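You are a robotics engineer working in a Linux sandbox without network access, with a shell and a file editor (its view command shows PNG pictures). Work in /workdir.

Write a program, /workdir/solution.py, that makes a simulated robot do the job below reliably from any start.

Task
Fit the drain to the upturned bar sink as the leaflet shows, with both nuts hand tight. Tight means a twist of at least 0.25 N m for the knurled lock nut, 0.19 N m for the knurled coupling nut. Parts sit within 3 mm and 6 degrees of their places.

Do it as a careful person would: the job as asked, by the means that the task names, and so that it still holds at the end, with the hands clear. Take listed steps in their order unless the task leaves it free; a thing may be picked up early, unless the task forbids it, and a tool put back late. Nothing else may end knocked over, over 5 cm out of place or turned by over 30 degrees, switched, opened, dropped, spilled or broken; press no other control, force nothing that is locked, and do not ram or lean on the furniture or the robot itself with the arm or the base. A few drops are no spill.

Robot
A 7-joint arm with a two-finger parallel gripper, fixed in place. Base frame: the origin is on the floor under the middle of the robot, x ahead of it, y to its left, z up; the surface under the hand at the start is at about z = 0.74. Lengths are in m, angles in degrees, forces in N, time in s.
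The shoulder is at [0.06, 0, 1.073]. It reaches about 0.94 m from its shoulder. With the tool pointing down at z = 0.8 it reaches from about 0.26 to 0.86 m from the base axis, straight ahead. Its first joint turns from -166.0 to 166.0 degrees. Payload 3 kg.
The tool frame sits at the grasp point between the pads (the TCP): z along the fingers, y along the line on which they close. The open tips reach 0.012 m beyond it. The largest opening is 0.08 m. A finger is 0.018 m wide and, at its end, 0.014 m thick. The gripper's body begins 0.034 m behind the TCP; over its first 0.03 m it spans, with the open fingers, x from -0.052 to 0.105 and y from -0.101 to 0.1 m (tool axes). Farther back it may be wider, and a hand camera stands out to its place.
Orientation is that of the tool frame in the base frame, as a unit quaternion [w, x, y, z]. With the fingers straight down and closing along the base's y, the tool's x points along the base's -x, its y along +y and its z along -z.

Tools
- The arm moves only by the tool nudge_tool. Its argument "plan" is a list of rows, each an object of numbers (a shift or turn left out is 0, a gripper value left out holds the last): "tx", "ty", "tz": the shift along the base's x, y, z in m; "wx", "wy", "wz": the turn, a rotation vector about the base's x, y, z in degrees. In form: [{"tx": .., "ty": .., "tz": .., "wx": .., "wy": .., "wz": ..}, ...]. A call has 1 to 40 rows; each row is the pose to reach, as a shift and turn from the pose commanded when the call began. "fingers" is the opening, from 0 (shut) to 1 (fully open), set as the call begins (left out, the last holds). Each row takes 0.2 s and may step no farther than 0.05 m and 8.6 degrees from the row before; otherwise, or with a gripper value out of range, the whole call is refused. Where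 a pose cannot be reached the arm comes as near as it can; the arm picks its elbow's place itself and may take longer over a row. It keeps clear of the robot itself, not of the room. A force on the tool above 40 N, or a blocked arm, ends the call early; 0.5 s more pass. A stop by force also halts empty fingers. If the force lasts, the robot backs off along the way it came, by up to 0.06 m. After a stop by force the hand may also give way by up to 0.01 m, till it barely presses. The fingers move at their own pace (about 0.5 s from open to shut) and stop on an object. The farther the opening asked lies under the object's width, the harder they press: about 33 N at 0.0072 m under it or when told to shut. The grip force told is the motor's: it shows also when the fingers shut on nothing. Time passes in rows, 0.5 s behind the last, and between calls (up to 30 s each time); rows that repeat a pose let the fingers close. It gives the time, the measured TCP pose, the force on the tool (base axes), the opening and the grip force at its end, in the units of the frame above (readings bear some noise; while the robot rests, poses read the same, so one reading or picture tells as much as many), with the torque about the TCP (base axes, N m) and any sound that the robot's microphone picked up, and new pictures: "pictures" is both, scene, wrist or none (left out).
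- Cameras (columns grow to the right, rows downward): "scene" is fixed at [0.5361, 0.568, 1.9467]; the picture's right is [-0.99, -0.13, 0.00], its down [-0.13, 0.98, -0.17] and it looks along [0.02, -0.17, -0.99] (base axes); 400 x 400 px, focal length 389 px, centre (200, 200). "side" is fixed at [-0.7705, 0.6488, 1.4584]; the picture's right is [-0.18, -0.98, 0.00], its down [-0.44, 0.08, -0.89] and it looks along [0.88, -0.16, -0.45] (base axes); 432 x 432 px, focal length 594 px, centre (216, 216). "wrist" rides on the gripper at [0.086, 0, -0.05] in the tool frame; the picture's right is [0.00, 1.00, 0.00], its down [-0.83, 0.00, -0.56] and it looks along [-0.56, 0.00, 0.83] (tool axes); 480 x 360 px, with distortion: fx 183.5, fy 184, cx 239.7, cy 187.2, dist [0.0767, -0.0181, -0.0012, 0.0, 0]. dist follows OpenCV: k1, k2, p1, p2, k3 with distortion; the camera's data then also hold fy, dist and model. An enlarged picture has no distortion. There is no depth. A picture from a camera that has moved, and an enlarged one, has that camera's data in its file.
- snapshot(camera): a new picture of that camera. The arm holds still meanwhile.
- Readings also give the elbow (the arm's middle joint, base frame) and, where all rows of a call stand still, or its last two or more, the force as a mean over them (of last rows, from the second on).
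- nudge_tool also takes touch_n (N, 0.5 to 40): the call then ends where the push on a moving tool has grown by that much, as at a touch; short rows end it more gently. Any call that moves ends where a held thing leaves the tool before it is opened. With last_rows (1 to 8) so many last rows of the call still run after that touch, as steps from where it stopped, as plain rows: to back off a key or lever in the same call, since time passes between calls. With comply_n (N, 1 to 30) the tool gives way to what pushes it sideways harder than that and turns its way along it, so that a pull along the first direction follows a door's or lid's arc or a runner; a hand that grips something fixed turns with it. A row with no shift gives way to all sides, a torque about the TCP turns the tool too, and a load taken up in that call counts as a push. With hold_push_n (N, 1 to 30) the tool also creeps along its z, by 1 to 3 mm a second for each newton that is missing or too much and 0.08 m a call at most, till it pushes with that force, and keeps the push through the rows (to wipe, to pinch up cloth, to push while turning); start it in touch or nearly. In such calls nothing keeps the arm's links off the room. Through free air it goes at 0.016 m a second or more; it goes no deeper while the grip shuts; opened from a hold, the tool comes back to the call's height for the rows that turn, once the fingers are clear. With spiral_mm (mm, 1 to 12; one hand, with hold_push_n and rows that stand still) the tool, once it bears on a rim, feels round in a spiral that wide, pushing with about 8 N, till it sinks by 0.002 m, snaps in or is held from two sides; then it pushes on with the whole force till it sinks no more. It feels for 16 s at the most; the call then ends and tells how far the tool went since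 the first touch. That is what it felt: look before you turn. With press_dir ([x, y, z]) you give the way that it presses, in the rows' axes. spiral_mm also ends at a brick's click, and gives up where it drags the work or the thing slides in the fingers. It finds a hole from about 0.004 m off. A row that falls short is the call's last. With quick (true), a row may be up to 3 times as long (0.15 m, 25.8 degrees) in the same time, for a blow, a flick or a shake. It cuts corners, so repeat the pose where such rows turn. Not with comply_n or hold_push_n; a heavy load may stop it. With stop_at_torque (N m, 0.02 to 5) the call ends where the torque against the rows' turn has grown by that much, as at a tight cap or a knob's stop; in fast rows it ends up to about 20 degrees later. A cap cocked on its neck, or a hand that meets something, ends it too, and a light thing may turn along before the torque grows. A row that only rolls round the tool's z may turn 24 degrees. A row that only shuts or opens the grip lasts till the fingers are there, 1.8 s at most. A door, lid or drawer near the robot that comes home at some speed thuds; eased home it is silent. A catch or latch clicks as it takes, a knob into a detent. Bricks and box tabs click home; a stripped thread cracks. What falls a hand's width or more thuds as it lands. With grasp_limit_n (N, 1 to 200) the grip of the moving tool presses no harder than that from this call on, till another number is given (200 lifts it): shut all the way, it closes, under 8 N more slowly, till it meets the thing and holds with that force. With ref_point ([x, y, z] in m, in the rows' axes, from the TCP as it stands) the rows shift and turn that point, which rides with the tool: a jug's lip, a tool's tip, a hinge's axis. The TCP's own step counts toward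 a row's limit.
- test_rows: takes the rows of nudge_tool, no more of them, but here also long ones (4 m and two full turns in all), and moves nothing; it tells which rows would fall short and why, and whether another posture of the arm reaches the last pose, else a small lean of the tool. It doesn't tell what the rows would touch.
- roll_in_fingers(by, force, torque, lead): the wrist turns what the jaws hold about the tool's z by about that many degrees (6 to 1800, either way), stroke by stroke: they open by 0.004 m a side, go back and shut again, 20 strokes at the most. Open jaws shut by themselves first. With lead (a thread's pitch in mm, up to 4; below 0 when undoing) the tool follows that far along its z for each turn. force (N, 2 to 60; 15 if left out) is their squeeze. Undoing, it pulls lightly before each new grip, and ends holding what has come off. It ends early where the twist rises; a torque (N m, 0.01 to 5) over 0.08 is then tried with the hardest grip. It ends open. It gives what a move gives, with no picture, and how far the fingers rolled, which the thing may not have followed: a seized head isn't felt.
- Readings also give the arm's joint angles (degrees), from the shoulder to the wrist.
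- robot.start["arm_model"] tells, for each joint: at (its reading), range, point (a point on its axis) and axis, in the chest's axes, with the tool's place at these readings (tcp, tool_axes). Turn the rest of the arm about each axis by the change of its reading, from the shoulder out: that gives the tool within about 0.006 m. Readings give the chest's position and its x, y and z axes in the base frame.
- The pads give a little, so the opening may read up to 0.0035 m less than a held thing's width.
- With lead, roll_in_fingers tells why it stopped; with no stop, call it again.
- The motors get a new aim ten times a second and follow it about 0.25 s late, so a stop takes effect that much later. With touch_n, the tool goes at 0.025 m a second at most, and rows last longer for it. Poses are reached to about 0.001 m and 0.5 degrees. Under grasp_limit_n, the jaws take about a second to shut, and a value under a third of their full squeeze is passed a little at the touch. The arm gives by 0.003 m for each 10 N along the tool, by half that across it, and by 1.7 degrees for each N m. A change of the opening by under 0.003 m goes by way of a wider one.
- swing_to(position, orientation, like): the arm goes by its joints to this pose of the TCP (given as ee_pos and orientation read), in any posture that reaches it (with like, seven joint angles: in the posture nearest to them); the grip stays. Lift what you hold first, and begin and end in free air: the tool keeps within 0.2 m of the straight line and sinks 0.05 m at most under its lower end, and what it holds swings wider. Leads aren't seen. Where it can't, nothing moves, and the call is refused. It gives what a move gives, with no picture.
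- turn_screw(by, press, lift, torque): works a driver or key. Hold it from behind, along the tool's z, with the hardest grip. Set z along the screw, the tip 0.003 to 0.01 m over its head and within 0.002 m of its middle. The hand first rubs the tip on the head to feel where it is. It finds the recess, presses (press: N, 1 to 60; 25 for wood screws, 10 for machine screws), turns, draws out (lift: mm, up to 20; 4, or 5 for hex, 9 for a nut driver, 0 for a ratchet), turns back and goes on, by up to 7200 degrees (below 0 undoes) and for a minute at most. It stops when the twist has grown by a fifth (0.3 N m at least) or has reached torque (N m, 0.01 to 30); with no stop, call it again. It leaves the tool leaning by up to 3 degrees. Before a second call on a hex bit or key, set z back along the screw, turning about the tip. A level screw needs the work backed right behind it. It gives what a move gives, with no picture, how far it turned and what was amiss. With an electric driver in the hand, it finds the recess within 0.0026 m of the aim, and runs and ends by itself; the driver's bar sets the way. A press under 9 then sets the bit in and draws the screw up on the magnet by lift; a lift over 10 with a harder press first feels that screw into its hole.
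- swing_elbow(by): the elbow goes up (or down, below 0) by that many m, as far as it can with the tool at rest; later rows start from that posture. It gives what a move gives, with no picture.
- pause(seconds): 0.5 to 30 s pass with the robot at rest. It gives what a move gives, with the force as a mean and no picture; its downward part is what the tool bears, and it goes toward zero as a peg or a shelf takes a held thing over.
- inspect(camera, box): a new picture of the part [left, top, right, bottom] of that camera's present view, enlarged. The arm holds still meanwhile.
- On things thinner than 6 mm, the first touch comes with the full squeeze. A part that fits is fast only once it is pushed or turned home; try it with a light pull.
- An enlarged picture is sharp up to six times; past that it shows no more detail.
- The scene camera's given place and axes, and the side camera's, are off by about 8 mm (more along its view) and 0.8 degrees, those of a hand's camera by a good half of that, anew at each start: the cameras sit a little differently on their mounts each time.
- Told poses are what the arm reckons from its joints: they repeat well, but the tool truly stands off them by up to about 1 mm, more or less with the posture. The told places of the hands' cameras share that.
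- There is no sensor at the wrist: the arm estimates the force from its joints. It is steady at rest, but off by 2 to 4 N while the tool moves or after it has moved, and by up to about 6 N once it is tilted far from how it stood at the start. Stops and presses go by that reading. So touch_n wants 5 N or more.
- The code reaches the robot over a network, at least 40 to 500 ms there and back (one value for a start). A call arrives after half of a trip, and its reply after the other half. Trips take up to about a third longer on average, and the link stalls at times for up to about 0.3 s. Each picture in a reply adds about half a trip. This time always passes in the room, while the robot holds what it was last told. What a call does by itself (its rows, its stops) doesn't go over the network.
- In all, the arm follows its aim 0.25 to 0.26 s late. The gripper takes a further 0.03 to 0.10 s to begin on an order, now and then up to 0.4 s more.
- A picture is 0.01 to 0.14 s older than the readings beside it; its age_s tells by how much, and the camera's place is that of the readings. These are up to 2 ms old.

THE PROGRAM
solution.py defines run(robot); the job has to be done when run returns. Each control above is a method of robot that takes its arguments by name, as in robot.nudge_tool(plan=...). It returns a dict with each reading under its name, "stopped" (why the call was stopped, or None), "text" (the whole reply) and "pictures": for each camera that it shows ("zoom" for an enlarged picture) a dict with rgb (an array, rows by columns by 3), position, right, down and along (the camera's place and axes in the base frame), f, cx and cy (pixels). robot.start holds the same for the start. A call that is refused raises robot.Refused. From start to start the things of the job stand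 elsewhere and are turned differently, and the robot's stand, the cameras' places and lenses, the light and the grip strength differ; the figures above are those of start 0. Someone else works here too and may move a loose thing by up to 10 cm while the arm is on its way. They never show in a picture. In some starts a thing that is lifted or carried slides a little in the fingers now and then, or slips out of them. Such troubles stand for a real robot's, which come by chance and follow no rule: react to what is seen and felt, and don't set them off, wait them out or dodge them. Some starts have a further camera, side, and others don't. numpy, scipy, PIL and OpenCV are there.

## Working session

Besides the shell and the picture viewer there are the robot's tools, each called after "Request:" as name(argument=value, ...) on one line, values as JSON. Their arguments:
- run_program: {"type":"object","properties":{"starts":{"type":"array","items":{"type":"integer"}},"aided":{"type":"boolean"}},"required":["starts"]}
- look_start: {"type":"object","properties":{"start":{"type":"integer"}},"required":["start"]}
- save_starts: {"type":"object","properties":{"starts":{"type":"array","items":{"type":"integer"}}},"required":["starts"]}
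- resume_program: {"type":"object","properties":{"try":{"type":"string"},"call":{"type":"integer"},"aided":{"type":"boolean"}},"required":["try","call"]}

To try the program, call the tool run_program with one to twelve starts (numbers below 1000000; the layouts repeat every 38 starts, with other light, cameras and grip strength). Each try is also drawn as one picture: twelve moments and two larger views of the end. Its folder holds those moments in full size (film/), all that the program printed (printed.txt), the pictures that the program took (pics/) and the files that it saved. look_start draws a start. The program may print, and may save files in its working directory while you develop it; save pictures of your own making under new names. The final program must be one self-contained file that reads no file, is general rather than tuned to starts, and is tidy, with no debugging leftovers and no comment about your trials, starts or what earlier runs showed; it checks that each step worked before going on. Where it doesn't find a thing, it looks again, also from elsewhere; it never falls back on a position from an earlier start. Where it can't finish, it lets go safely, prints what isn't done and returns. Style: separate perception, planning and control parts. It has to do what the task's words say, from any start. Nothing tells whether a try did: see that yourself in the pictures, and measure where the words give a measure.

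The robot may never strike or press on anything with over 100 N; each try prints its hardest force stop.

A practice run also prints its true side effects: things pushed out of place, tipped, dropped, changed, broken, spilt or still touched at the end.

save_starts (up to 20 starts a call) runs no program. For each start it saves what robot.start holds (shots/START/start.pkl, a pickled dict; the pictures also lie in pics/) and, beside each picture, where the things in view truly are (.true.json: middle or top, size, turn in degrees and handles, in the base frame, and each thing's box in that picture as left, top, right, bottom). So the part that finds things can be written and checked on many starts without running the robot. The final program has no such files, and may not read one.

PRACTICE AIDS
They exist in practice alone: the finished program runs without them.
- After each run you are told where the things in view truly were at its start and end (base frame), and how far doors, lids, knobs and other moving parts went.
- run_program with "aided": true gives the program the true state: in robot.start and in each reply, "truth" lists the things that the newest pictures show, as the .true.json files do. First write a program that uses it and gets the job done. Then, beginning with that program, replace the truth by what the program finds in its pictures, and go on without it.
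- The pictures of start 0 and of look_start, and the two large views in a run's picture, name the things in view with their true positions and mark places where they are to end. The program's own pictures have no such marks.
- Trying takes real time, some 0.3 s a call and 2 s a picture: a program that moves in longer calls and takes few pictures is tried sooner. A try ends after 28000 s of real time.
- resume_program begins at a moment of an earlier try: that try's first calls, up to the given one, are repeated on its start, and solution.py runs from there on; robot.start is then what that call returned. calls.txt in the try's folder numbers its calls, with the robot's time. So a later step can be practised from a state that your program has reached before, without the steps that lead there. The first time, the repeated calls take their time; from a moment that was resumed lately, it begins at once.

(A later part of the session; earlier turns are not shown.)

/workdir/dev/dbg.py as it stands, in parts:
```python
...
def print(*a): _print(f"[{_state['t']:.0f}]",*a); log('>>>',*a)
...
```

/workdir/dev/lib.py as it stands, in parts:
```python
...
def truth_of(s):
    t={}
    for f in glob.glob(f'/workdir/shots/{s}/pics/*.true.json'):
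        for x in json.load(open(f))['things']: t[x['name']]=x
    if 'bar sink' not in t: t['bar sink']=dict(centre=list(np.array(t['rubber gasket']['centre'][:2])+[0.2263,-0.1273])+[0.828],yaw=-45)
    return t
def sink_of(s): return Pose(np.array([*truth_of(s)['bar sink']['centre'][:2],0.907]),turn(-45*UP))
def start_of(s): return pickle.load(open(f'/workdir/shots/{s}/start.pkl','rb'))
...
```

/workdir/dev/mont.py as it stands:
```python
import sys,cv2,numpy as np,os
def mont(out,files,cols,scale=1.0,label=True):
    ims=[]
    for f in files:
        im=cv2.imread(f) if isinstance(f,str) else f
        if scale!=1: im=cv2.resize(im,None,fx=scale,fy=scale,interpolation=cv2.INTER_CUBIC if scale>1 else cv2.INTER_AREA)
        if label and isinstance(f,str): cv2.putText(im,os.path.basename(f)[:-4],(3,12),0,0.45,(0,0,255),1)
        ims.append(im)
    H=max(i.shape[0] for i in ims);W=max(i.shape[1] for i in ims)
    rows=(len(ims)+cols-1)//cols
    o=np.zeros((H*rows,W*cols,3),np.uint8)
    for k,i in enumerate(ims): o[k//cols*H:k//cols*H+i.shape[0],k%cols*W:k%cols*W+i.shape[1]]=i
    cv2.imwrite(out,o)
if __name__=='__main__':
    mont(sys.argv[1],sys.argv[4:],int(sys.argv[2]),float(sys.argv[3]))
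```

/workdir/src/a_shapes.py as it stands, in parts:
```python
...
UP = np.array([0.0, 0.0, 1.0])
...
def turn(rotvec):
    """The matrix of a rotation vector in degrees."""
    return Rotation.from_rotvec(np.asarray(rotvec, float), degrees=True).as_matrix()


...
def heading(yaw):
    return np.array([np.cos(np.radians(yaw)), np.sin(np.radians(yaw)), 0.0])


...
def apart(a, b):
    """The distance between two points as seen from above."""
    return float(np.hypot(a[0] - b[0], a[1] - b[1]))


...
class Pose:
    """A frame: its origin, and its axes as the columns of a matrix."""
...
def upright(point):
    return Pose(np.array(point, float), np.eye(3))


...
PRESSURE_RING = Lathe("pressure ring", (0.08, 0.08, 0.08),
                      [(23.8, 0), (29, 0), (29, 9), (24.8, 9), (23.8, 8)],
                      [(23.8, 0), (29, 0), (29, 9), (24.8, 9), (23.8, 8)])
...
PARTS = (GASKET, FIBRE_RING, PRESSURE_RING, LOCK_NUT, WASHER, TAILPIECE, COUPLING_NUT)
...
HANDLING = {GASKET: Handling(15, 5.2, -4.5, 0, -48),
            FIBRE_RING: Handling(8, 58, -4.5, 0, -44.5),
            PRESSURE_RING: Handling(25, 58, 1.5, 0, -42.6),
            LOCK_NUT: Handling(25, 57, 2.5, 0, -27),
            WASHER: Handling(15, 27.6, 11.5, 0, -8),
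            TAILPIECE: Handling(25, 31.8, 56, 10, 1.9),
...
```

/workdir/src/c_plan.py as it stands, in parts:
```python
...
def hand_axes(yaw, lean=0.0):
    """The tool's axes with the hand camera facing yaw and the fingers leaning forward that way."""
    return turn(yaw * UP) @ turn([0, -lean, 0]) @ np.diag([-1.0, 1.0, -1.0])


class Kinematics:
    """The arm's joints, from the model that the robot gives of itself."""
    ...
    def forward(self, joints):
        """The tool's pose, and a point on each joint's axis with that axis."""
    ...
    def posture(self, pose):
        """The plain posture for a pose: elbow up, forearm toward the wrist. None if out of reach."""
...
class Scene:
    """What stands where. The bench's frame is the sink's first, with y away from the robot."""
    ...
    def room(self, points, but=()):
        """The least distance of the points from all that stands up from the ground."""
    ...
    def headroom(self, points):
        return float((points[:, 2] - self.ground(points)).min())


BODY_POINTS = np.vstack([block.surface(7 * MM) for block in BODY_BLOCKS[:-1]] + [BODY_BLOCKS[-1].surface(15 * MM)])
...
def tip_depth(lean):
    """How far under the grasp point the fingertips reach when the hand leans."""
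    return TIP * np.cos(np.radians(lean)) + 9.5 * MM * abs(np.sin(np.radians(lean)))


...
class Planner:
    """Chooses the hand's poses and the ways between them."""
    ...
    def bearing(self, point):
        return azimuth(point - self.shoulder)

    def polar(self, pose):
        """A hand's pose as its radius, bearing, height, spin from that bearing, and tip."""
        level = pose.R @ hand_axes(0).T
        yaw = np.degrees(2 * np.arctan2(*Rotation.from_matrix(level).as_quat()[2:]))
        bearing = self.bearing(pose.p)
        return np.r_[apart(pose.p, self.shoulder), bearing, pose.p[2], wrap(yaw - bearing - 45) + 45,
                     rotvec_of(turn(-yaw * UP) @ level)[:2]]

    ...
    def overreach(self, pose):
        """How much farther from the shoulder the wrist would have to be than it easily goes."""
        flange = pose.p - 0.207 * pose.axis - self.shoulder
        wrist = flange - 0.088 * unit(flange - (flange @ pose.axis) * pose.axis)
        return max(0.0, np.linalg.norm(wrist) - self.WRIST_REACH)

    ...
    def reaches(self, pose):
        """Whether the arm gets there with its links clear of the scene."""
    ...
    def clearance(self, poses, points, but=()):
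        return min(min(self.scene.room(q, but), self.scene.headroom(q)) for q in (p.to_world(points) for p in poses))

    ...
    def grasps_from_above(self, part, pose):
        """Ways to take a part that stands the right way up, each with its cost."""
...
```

```bash
cd /workdir && cat runs/027_start13/log.txt | cut -c1-300
```

```text
   [428] roll_ n0 {'by': 60, 'force': 15, 'torque': 0.4, 'lead': 2.2} p[355.3 385.1 886.8] F[-0.4  0.6  0.8] Mz-0.12 g69.4/0.1 j3 22 fingers rolled: 1.0 | strokes: 2 | stopped: the twist at the wrist rose to the torque asked for
{'knurled lock nut': ([0.355, 0.384, 0.88], 8.0), 'bar sink': ([0.355, 0.384, 0.828], -47.0)}
   [440] roll_ n0 {'by': 60, 'force': 15, 'torque': 0.4, 'lead': 2.2} p[355.3 384.7 886.7] F[ 0.1 -1.   0.9] Mz0.03 g70.7/0.0 j3 22 fingers rolled: 1.0 | strokes: 2 | stopped: the twist at the wrist rose to the torque asked for
{'knurled lock nut': ([0.355, 0.384, 0.88], 8.0), 'bar sink': ([0.355, 0.384, 0.828], -47.0)}
   [448] roll_ n0 {'by': 60, 'force': 15, 'torque': 0.4, 'lead': 2.2} p[354.  384.6 888.1] F[-0.3  1.3 -0.2] Mz-0.01 g70.5/0.1 j3 17 fingers rolled: 60.0 | strokes: 1
{'knurled lock nut': ([0.354, 0.384, 0.88], 7.0), 'bar sink': ([0.354, 0.384, 0.828], -47.0)}
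   [455] roll_ n0 {'by': 60, 'force': 15, 'torque': 0.4, 'lead': 2.2} p[353.7 384.2 888.9] F[-0.2 -0.4 -0.9] Mz-0.27 g69.9/0.0 j3 12 fingers rolled: 60.0 | strokes: 1
{'knurled lock nut': ([0.354, 0.384, 0.88], 5.0), 'bar sink': ([0.354, 0.384, 0.828], -48.0)}
   [467] roll_ n0 {'by': 60, 'force': 15, 'torque': 0.4, 'lead': 2.2} p[353.8 384.1 888.9] F[-0.4  0.9  0.1] Mz-0.16 g69.4/0.1 j3 12 fingers rolled: 1.0 | strokes: 2 | stopped: the twist at the wrist rose to the torque asked for
{'knurled lock nut': ([0.354, 0.384, 0.88], 5.0), 'bar sink': ([0.354, 0.384, 0.828], -49.0)}
   [483] roll_ n0 {'by': 60, 'force': 15, 'torque': 0.4, 'lead': 2.2} p[354.8 383.3 889.4] F[-0.6  0.1 -0.2] Mz-0.2 g69.9/0.0 j3 13 fingers rolled: 60.0 | strokes: 2
{'knurled lock nut': ([0.353, 0.383, 0.88], 4.0), 'bar sink': ([0.353, 0.383, 0.828], -49.0)}
   [495] roll_ n0 {'by': 60, 'force': 15, 'torque': 0.4, 'lead': 2.2} p[354.6 383.2 889.6] F[-0.9 -0.3  0.7] Mz-0.12 g69.4/0.1 j3 13 fingers rolled: 1.0 | strokes: 2 | stopped: the twist at the wrist rose to the torque asked for
{'knurled lock nut': ([0.352, 0.384, 0.88], 2.0), 'bar sink': ([0.352, 0.384, 0.828], -50.0)}
   [507] roll_ n0 {'by': 60, 'force': 15, 'torque': 0.4, 'lead': 2.2} p[354.3 382.8 889.5] F[-0.1 -0.1  1.1] Mz-0.19 g69.7/0.1 j3 13 fingers rolled: 1.0 | strokes: 2 | stopped: the twist at the wrist rose to the torque asked for
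{'knurled lock nut': ([0.35, 0.384, 0.88], 1.0), 'bar sink': ([0.35, 0.384, 0.828], -51.0)}
real time 88.55750632286072
```

```bash
cd /workdir && grep -n "measure_sink\|>>>" runs/026_start1/log.txt | head -30; grep "SCAN" runs/026_start1/log.txt | tail -2; grep "confirm.*pressure" runs/026_start1/log.txt | tail -3; cat > dev/t10.py <<'EOF'
from lib import *
s=1
st=start_of(s); T=truth_of(s); K=Kinematics(st); sc=Scene(sink_of(s)); P=Planner(K,sc)
print(K.shoulder,K.low,K.high)
for p in PARTS:
    print(p.name,T[p.name]['centre'],apart(np.array(T[p.name]['centre']),K.shoulder))
pose=upright(T['pressure ring']['centre'])
for cost,g in P.grasps_from_above(PRESSURE_RING,pose):
    h=g.pose; o=P.overreach(h)
    if o<0.02 and g.opening>0.07:
        j=K.posture(h); jh=K.posture(g.hover)
        lk=None
        if j is not None:
            pts=K.forward(j)[1]; links=np.vstack([np.linspace(pts[3],pts[5],8),pts[6]-0.107*h.axis]); lk=(sc.room(links),sc.headroom(links))
        print(P.polar(h)[3:],round(o,4),'body',round(P.clearance([h],BODY_POINTS),4),j,jh is not None,lk)
EOF
cd dev && python3 t10.py
```

```text
12:  measure_sink 28.5s mount [-1.5  2.4  8.7] [ 0.3 -0.1  0.3] sink [462.2 561.8 908. ]
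61:>>> The rubber gasket is in its place.
94:>>> The fibre friction ring is in its place.
101:>>> The pressure ring: there is no way to take it.
109:>>> The pressure ring: there is no way to take it.
117:>>> The pressure ring: there is no way to take it.
125:>>> The pressure ring: there is no way to take it.
134:>>> The pressure ring: there is no way to take it.
143:>>> The pressure ring: there is no way to take it.
151:>>> The pressure ring: there is no way to take it.
159:>>> The pressure ring: there is no way to take it.
167:>>> The pressure ring: there is no way to take it.
175:>>> The pressure ring: there is no way to take it.
183:>>> The pressure ring: there is no way to take it.
192:>>> The pressure ring: there is no way to take it.
194:>>> Stopped: the pressure ring could not be fitted.
195:>>> Not done: fit the pressure ring, fit the knurled lock nut, tighten the knurled lock nut, fit the flanged washer, fit the chrome tailpiece, fit the knurled coupling nut, tighten the knurled coupling nut
  scan 4.4s SCAN lock nut 0.53; ure ring 0.56
  scan 4.6s SCAN lock nut 0.53; ure ring 0.57
  #34 confirm 0.4s scale 4.0: pressure ring fit 0.56 col 1.00 p[429.6 803.4 752.6] tilt 0.5 err[ 0.6  0.4 -0.4] ttilt 0
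  #35 confirm 0.4s scale 4.0: pressure ring fit 0.56 col 1.00 p[429.8 803.3 752.6] tilt 0.5 err[ 0.8  0.3 -0.4] ttilt 0
  #36 confirm 0.4s scale 4.0: pressure ring fit 0.57 col 1.00 p[429.8 803.2 752.8] tilt 0.4 err[ 0.8  0.2 -0.2] ttilt 0
[ 0.06   -0.0001  1.073 ] [-160.  -95. -160.   10. -160.  -29. -205.] [160.  95. 160. 170. 160. 175. 115.]
rubber gasket [0.237, 0.689, 0.759] 0.7114687695183816
fibre friction ring [0.173, 0.781, 0.758] 0.7892314045956357
pressure ring [0.429, 0.803, 0.753] 0.883815936719858
knurled lock nut [0.086, 0.805, 0.755] 0.8055197142218185
flanged washer [0.585, 0.426, 0.758] 0.6761554628929651
chrome tailpiece [0.531, 0.37, 0.794] 0.5990116943766625
knurled coupling nut [0.672, 0.361, 0.757] 0.7105893399144122
[135.      -0.      45.9999] 0.0199 body -0.0021 None False None
[135.      -0.      53.9999] 0.0163 body -0.0017 None False None
[135.      -0.      61.9999] 0.0151 body -0.0045 None False None
[150.      -0.0001  37.9999] 0.0121 body -0.0751 None True None
[150.      -0.0001  45.9999] 0.0056 body -0.0798 [  69.5046   88.5557   -9.313    31.      -38.3487   27.2442 -113.5117] True (0.1258824053456442, 0.13451438601254107)
[150.      -0.0001  53.9999] 0.0021 body -0.0851 [ 69.4378  86.9652  -9.9007  34.4894 -58.4828  23.5068 -94.545 ] True (0.11882128535426295, 0.12970524449451004)
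[150.      -0.0001  61.9999] 0.0008 body -0.0849 [ 72.0409  87.6421 -17.0967  34.6348 -70.2643  22.3655 -77.1344] True (0.12141213390201736, 0.1122068569861564)
[165.      -0.0001  29.9999] 0.0152 body -0.0344 None False None
[165.      -0.0001  37.9999] 0.0052 body -0.0532 [  67.9574   86.2388   -6.4145   35.3829  -13.9312   22.793  -149.556 ] True (0.11431391617287198, 0.13072440815414688)
[165.      -0.0001  45.9999] 0.0 body -0.0663 [  71.2579   84.9552  -15.3545   42.4965  -15.6947   10.3665 -140.0639] True (0.1044090176575316, 0.10949883884355671)
[165.      -0.0001  53.9999] 0.0 body -0.0749 [  75.1777   88.1023  -28.2761   42.7901  -18.7917    1.7175 -124.9015] True (-0.0011635692968083797, 0.010223369094213508)
[164.9999  -0.0001  61.9999] 0.0014 body -0.0874 None True None
[180.      -0.0001  30.    ] 0.0129 body 0.0086 None True None
[180.      -0.0001  38.    ] 0.0032 body -0.0272 [  65.323    84.5412    0.0008   39.5052   -0.0089   17.9458 -179.9962] True (0.10875753147245945, 0.12323170981019627)
[180.      -0.0001  46.    ] 0.0 body -0.0433 [  65.3238   84.3433   -0.0017   44.4523   -0.0069    5.2018 -179.9959] True (0.01598218356255996, 0.09468409321559135)
[179.9999  -0.0001  54.    ] 0.0009 body -0.0594 [  65.3246   88.0169   -0.0031   42.4017   -0.0041   -4.4166 -179.9971] True (0.006971339083048603, 0.0642487731885939)
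[179.9999  -0.0001  62.    ] 0.0085 body -0.075 None True None
[195.      -0.0001  30.    ] 0.0152 body -0.0061 None False None
[195.      -0.0001  38.    ] 0.0052 body -0.0318 [  58.8097   86.9162   15.7917   35.6712   -0.8052   22.3573 -205.    ] True (0.0958222438132744, 0.03905783306514199)
[195.      -0.0001  46.    ] 0.0 body -0.0575 [  52.8366   87.3954   27.325    42.8094  -12.1929   10.0907 -205.    ] True (0.0019640219557072527, 0.015794618129577387)
[194.9999  -0.0001  54.    ] 0.0 body -0.0727 [  48.2954   93.2278   39.5045   41.9615  -25.5429    2.3809 -205.    ] True (-0.009080905259470688, -0.012842354171556103)
[194.9999  -0.0001  62.    ] 0.0014 body -0.0886 None True None
```

```bash
cd /workdir && cat > dev/t10.py <<'EOF'
from lib import *
s=1
st=start_of(s); T=truth_of(s); K=Kinematics(st); sc=Scene(sink_of(s)); P=Planner(K,sc)
pose=upright(T['pressure ring']['centre']); part=PRESSURE_RING; handling=HANDLING[part]
out=[]
for spin in range(120,215,4):
  for lean in range(-64,-20,2):
    for short in (0,0.003,0.006):
      for roll in (0,-4,4):
        R=hand_axes(P.bearing(pose.p)+spin,lean)
        R=turn(roll*heading(P.bearing(pose.p)+spin))@R
        h=Pose(pose.p+(handling.toe+tip_depth(lean)-part.height/2)*UP+short*heading(P.bearing(pose.p)+spin),R)
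        o=P.overreach(h)
        if o<0.012:
            b=P.clearance([h],BODY_POINTS)
            if b>-0.002: out.append((spin,lean,short,roll,round(o*1000,1),round(b*1000,1),P.reaches(h)))
for o in sorted(out,key=lambda o:o[4]-o[5]/2)[:40]: print(o)
EOF
cd dev && python3 t10.py; cat lay.py
```

```text
(184, -34, 0.006, 4, np.float64(1.4), 3.0, True)
(184, -36, 0.006, 4, 0.0, 0.2, True)
(184, -38, 0.003, 4, np.float64(0.2), 0.5, True)
(184, -36, 0.003, 4, np.float64(2.1), 3.2, True)
(184, -32, 0.006, 4, np.float64(4.0), 5.9, True)
(184, -34, 0.003, 4, np.float64(4.3), 6.0, True)
(184, -40, 0, 4, np.float64(1.5), 0.1, True)
(188, -34, 0.006, 4, np.float64(1.4), -1.2, True)
(184, -38, 0, 4, np.float64(3.1), 2.0, True)
(184, -34, 0.006, 0, np.float64(1.8), -0.7, True)
(184, -36, 0, 4, np.float64(4.9), 5.5, True)
(184, -30, 0.006, 4, np.float64(6.8), 8.6, True)
(184, -32, 0.003, 4, np.float64(6.9), 7.9, True)
(188, -36, 0.003, 4, np.float64(2.1), -1.7, True)
(184, -34, 0, 4, np.float64(7.2), 7.3, False)
(188, -32, 0.006, 4, np.float64(4.0), 0.8, True)
(184, -32, 0.006, 0, np.float64(4.4), 0.9, True)
(180, -32, 0.006, 4, np.float64(4.3), 0.4, True)
(188, -34, 0.003, 4, np.float64(4.3), 0.3, True)
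(180, -34, 0.003, 4, np.float64(4.6), 0.5, True)
(180, -32, 0.006, 0, np.float64(4.2), -0.4, True)
(184, -34, 0.003, 0, np.float64(4.7), 0.5, True)
(184, -28, 0.006, 4, np.float64(10.1), 11.1, False)
(180, -34, 0.003, 0, np.float64(4.5), -0.3, True)
(180, -32, 0.006, -4, np.float64(4.3), -1.0, True)
(180, -36, 0, 4, np.float64(5.2), 0.7, True)
(184, -30, 0.003, 4, np.float64(9.8), 9.8, False)
(180, -36, 0, 0, np.float64(5.1), -0.1, True)
(188, -36, 0, 4, np.float64(5.0), -0.3, True)
(184, -32, 0, 4, np.float64(9.8), 9.2, False)
(180, -34, 0.003, -4, np.float64(4.6), -1.3, True)
(188, -30, 0.006, 4, np.float64(6.8), 2.9, True)
(180, -32, 0.003, 4, np.float64(7.2), 3.4, False)
(180, -30, 0.006, 4, np.float64(7.2), 3.4, False)
(188, -32, 0.003, 4, np.float64(6.8), 2.3, True)
(180, -34, 0, 4, np.float64(7.5), 3.5, False)
(180, -32, 0.003, 0, np.float64(7.1), 2.6, False)
(180, -30, 0.006, 0, np.float64(7.1), 2.6, False)
(180, -36, 0, -4, np.float64(5.2), -1.5, True)
(184, -30, 0.006, 0, np.float64(7.3), 2.5, False)
import pickle,json,numpy as np
for s in range(38):
    d=pickle.load(open(f'shots/{s}/start.pkl','rb'))
    t={}
    for c in d['pictures']:
        for x in json.load(open(f'shots/{s}/pics/000_{c}.true.json'))['things']: t[x['name']]=x
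    if 'bar sink' not in t: t['bar sink']=dict(centre=list(np.array(t['rubber gasket']['centre'][:2])+[0.2263,-0.1273]),yaw=-45)
    S=t['bar sink']; c=np.array(S['centre'][:2]); a=np.radians(S['yaw']); R=np.array([[np.cos(a),np.sin(a)],[-np.sin(a),np.cos(a)]])
    o=f"{s:2d} {c} {S['yaw']:.0f} "
    for n in ['rubber gasket','fibre friction ring','pressure ring','knurled lock nut','flanged washer','chrome tailpiece','knurled coupling nut']:
        if n in t:
            x=t[n]; p=R@(np.array(x['centre'][:2])-c)*1000
            o+=f"|{p[0]:4.0f},{p[1]:4.0f} r{np.hypot(*x['centre'][:2])*100:.0f}"+(f" T{x['tilt']}z{x['centre'][2]}" if x['tilt']>2 or x['foot_top_z'][0]<0.748 else '')
        else: o+='| -'
    print(o,[n for n in t if n not in ['rubber gasket','fibre friction ring','pressure ring','knurled lock nut','flanged washer','chrome tailpiece','knurled coupling nut','bar sink','drain job board']])
```

Request:
look_start(start=1)

```text
t: 0.0
ee_pos: [0.3815, 0.2103, 1.0922]
orientation: [0.0, 0.001, 1.0, -0.001]
contact_force: [0.0, 0.0, 0.0]
moment: [0.0, 0.0, 0.0]
finger_gap: 0.0799
gripper_force: 0.1
joint angles: [33.0, -30.0, 0.2, 145.2, 0.0, 64.8, 33.2]
elbow: [-0.013, -0.047, 1.3881]
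chest position: [-0.0, -0.0001, 1.073]
chest axes: [[1.0, 0.0, 0.0], [0.0, 1.0, 0.0], [0.0, 0.0, 1.0]]
pictures: runs/028_start1/pics/000_scene.png, runs/028_start1/pics/000_wrist.png, runs/028_start1/pics/000_side.png
```

View /workdir/runs/028_start1/pics/000_scene.png

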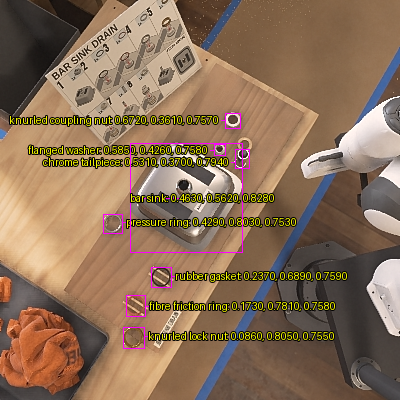

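```bash
cd /workdir && python3 dev/lay.py | cut -c1-190
```

```text
 0 [0.463 0.491] -45 |-250, -69 r66|-361, -49 r73|-186,  32 r74|-302,  95 r83| 240, -30 r68| 175, -91 r60| 313, 119 r85 []
 1 [0.463 0.562] -45 |-250, -70 r73|-360, -50 r80|-194, 146 r91|-438, -95 r81| 182, -10 r72| 184, -88 r65| 290,   6 r76 []
 2 [0.463 0.491] -45 |-250, -69 r66|-361, -49 r73|-204,  36 r75|-332,  93 r84| 400,  33 r80| 354,-131 r64| 190, 120 r81 []
 3 [0.392 0.35 ] -45 |-250, -70 r51|-359, -49 r58|-318, 151 r73|-226,  28 r59| 267, 127 r72| 318,-117 r54| 354,  21 r67 []
 4 [0.463 0.421] -45 |-250, -70 r60|-360, -50 r66|-385,  65 r78|-250,-149 r52| 343,  15 r74| 221,  74 r74| 362, -55 r69 []
 5 [0.428 0.527] -45 |-250, -70 r68|-360, -50 r76|-271,  11 r77|-239, 165 r90 T16z0.754| 244,-151 r55| 302,  69 r78| 204, -28 r66 []
 6 [0.499 0.385] -45 |-251, -70 r58|-361, -49 r64|-344, 141 r81|-216,  95 r73| 327, -93 r67| 211,  51 r74| 296,  45 r77 []
 7 [0.357 0.456] -45 |-250, -70 r60|-360, -50 r68|-401, 103 r83|-298, 157 r82| 406, -14 r65| 216, 155 r74| 321,-132 r51 []
 8 [0.357 0.385] -45 |-250, -69 r53|-361, -49 r61|-352, 106 r73|-224, 156 r72| 193, -66 r49| 261, 141 r71| 194,   7 r56 []
 9 [0.392 0.491] -45 |-250, -69 r64|-360, -49 r72|-354, 153 r89|-383,  32 r80| 357,  -8 r68| 187, -96 r54| 226, 144 r78 []
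10 [0.357 0.385] -45 |-250, -69 r53|-361, -49 r61|-308, 164 r76 T16z0.752|-347,  39 r67| 351,-110 r53| 272,  -4 r58| 193,-159 r40 []
11 [0.286 0.456] -45 |-250, -70 r59|-360, -50 r68|-296, 156 r80|-295,  50 r71| 171,  18 r55| 276,   1 r55| 370,  12 r59 []
12 [0.3923 0.4917] -45 |-250, -70 r64|-360, -49 r72|-271,  94 r80|-375,  85 r84| 205, -30 r61| 338,-114 r58| 317,  -1 r67 []
13 [0.357 0.385] -45 |-250, -69 r53|-361, -49 r61|-322,-153 r51|-192, 165 r72 T16z0.754| 335,  79 r68| 356, -35 r59| 186,-122 r44 []
14 [0.357 0.385] -45 |-250, -69 r53|-361, -49 r61|-213,  11 r58|-402,  93 r75| 281, -35 r55| 399, -58 r60| 207,  40 r60 []
15 [0.428 0.527] -45 |-250, -70 r68|-360, -50 r76|-244,  80 r82|-376,  76 r87| 399,  28 r78| 214,-161 r53| 325, -86 r64 []
16 [0.392 0.421] -45 |-250, -70 r57|-359, -49 r65|-199,  41 r65|-346, 104 r77| 187,-100 r50| 317,  37 r68| 392,  33 r71 []
17 [0.463 0.491] -45 |-250, -69 r66|-361, -49 r73|-275,   5 r74|-348,  93 r85| 382,  65 r82| 251, 108 r82| 439, -21 r78 []
18 [0.322 0.421] -45 |-250, -71 r56|-360, -50 r64|-247,  70 r67|-285, 153 r77| 275,  40 r60| 282, 122 r68| 361,  32 r63 []
19 [0.428 0.456] -45 |-250, -70 r62|-360, -50 r69|-200,-168 r51|-389, 122 r85| 292, 107 r78| 216, 154 r80| 412, -35 r71 []
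20 [0.463 0.421] -45 |-250, -70 r60|-360, -50 r66|-320,-153 r55|-363, 137 r83| 227,   1 r68| 315,  60 r77| 234,-165 r53 []
21 [0.3573 0.4557] -45 |-250, -70 r60|-360, -50 r68|-244,-168 r51|-322,  29 r72| 190,  71 r66| 326,-140 r50| 217,-112 r49 []
22 [0.499 0.527] -45 |-250, -71 r71|-360, -50 r77|-243,  33 r80|-272,-144 r65| 294,-105 r68| 420, -20 r81| 187, -54 r69 []
23 [0.428 0.456] -45 |-250, -70 r62|-360, -50 r69|-250,-158 r54|-199, 141 r80| 211,-134 r53| 334,-136 r58| 215,  59 r71 []
24 [0.4983 0.4557] -45 |-250, -70 r64|-360, -49 r71|-204, 119 r81|-314, 144 r87| 194,-122 r60| 281, 113 r85| 204, 128 r84 []
25 [0.428 0.456] -45 |-250, -70 r62|-360, -50 r69|-232,  78 r75|-269,-164 r54| 370, -46 r68| 281, -78 r61| 202, 134 r78 []
26 [0.3923 0.4207] -45 |-250, -70 r57|-360, -49 r65|-213, 130 r74|-333,-151 r55| 382, -64 r63| 199, -82 r52| 369,   8 r68 []
27 [0.392 0.421] -45 |-250, -70 r57|-359, -49 r65|-341, 140 r80|-209,  18 r64| 372,-109 r58| 204,-151 r46| 218, -21 r59 []
28 [0.499 0.456] -45 |-250, -71 r64|-360, -50 r71|-206, 103 r80|-284,-143 r59| 259, 122 r85| 347,  59 r83| 261,-159 r59 []
29 [0.4633 0.4917] -45 |-250, -70 r66|-360, -50 r73|-359,-138 r66|-319, 145 r89| 281, -28 r70| 194,-148 r56| 335,-105 r65 []
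30 [0.357 0.456] -45 |-250, -70 r60|-360, -50 r68|-242,  85 r73|-375,  51 r77| 407, -83 r60| 315, -42 r59| 214, 120 r71 []
31 [0.3573 0.4557] -45 |-250, -70 r60|-360, -50 r68|-201,-156 r50|-372, 135 r84| 328,  88 r71| 192,-126 r47| 317,  -5 r62 []
32 [0.428 0.456] -45 |-250, -70 r62|-360, -50 r69|-251, 162 r83 T17z0.753|-388,-136 r64| 368, -93 r64| 409,  39 r77| 256,-163 r52 []
33 [0.4983 0.5267] -45 |-250, -70 r71|-360, -49 r77|-232,  35 r80|-384,  41 r87| 211,-166 r59| 205,  29 r78| 389,  -5 r81 []
34 [0.499 0.456] -45 |-250, -71 r64|-360, -50 r71|-322,  76 r81|-416,  46 r82| 259,-143 r61| 204,   8 r72| 234, 144 r86 []
35 [0.428 0.456] -45 |-250, -70 r62|-360, -50 r69|-334,-154 r59|-199,  74 r73| 349,-103 r62| 217,  62 r71| 223,-153 r51 []
36 [0.4983 0.3857] -45 |-250, -70 r58|-360, -49 r64|-258, 134 r78|-389,  84 r77| 292, 133 r84| 275,-117 r62| 211,  77 r76 []
37 [0.4283 0.3857] -45 |-250, -70 r55|-360, -50 r62|-404,  32 r71|-268, 153 r77| 210, -40 r59| 200,  74 r69| 403, -95 r65 []
```

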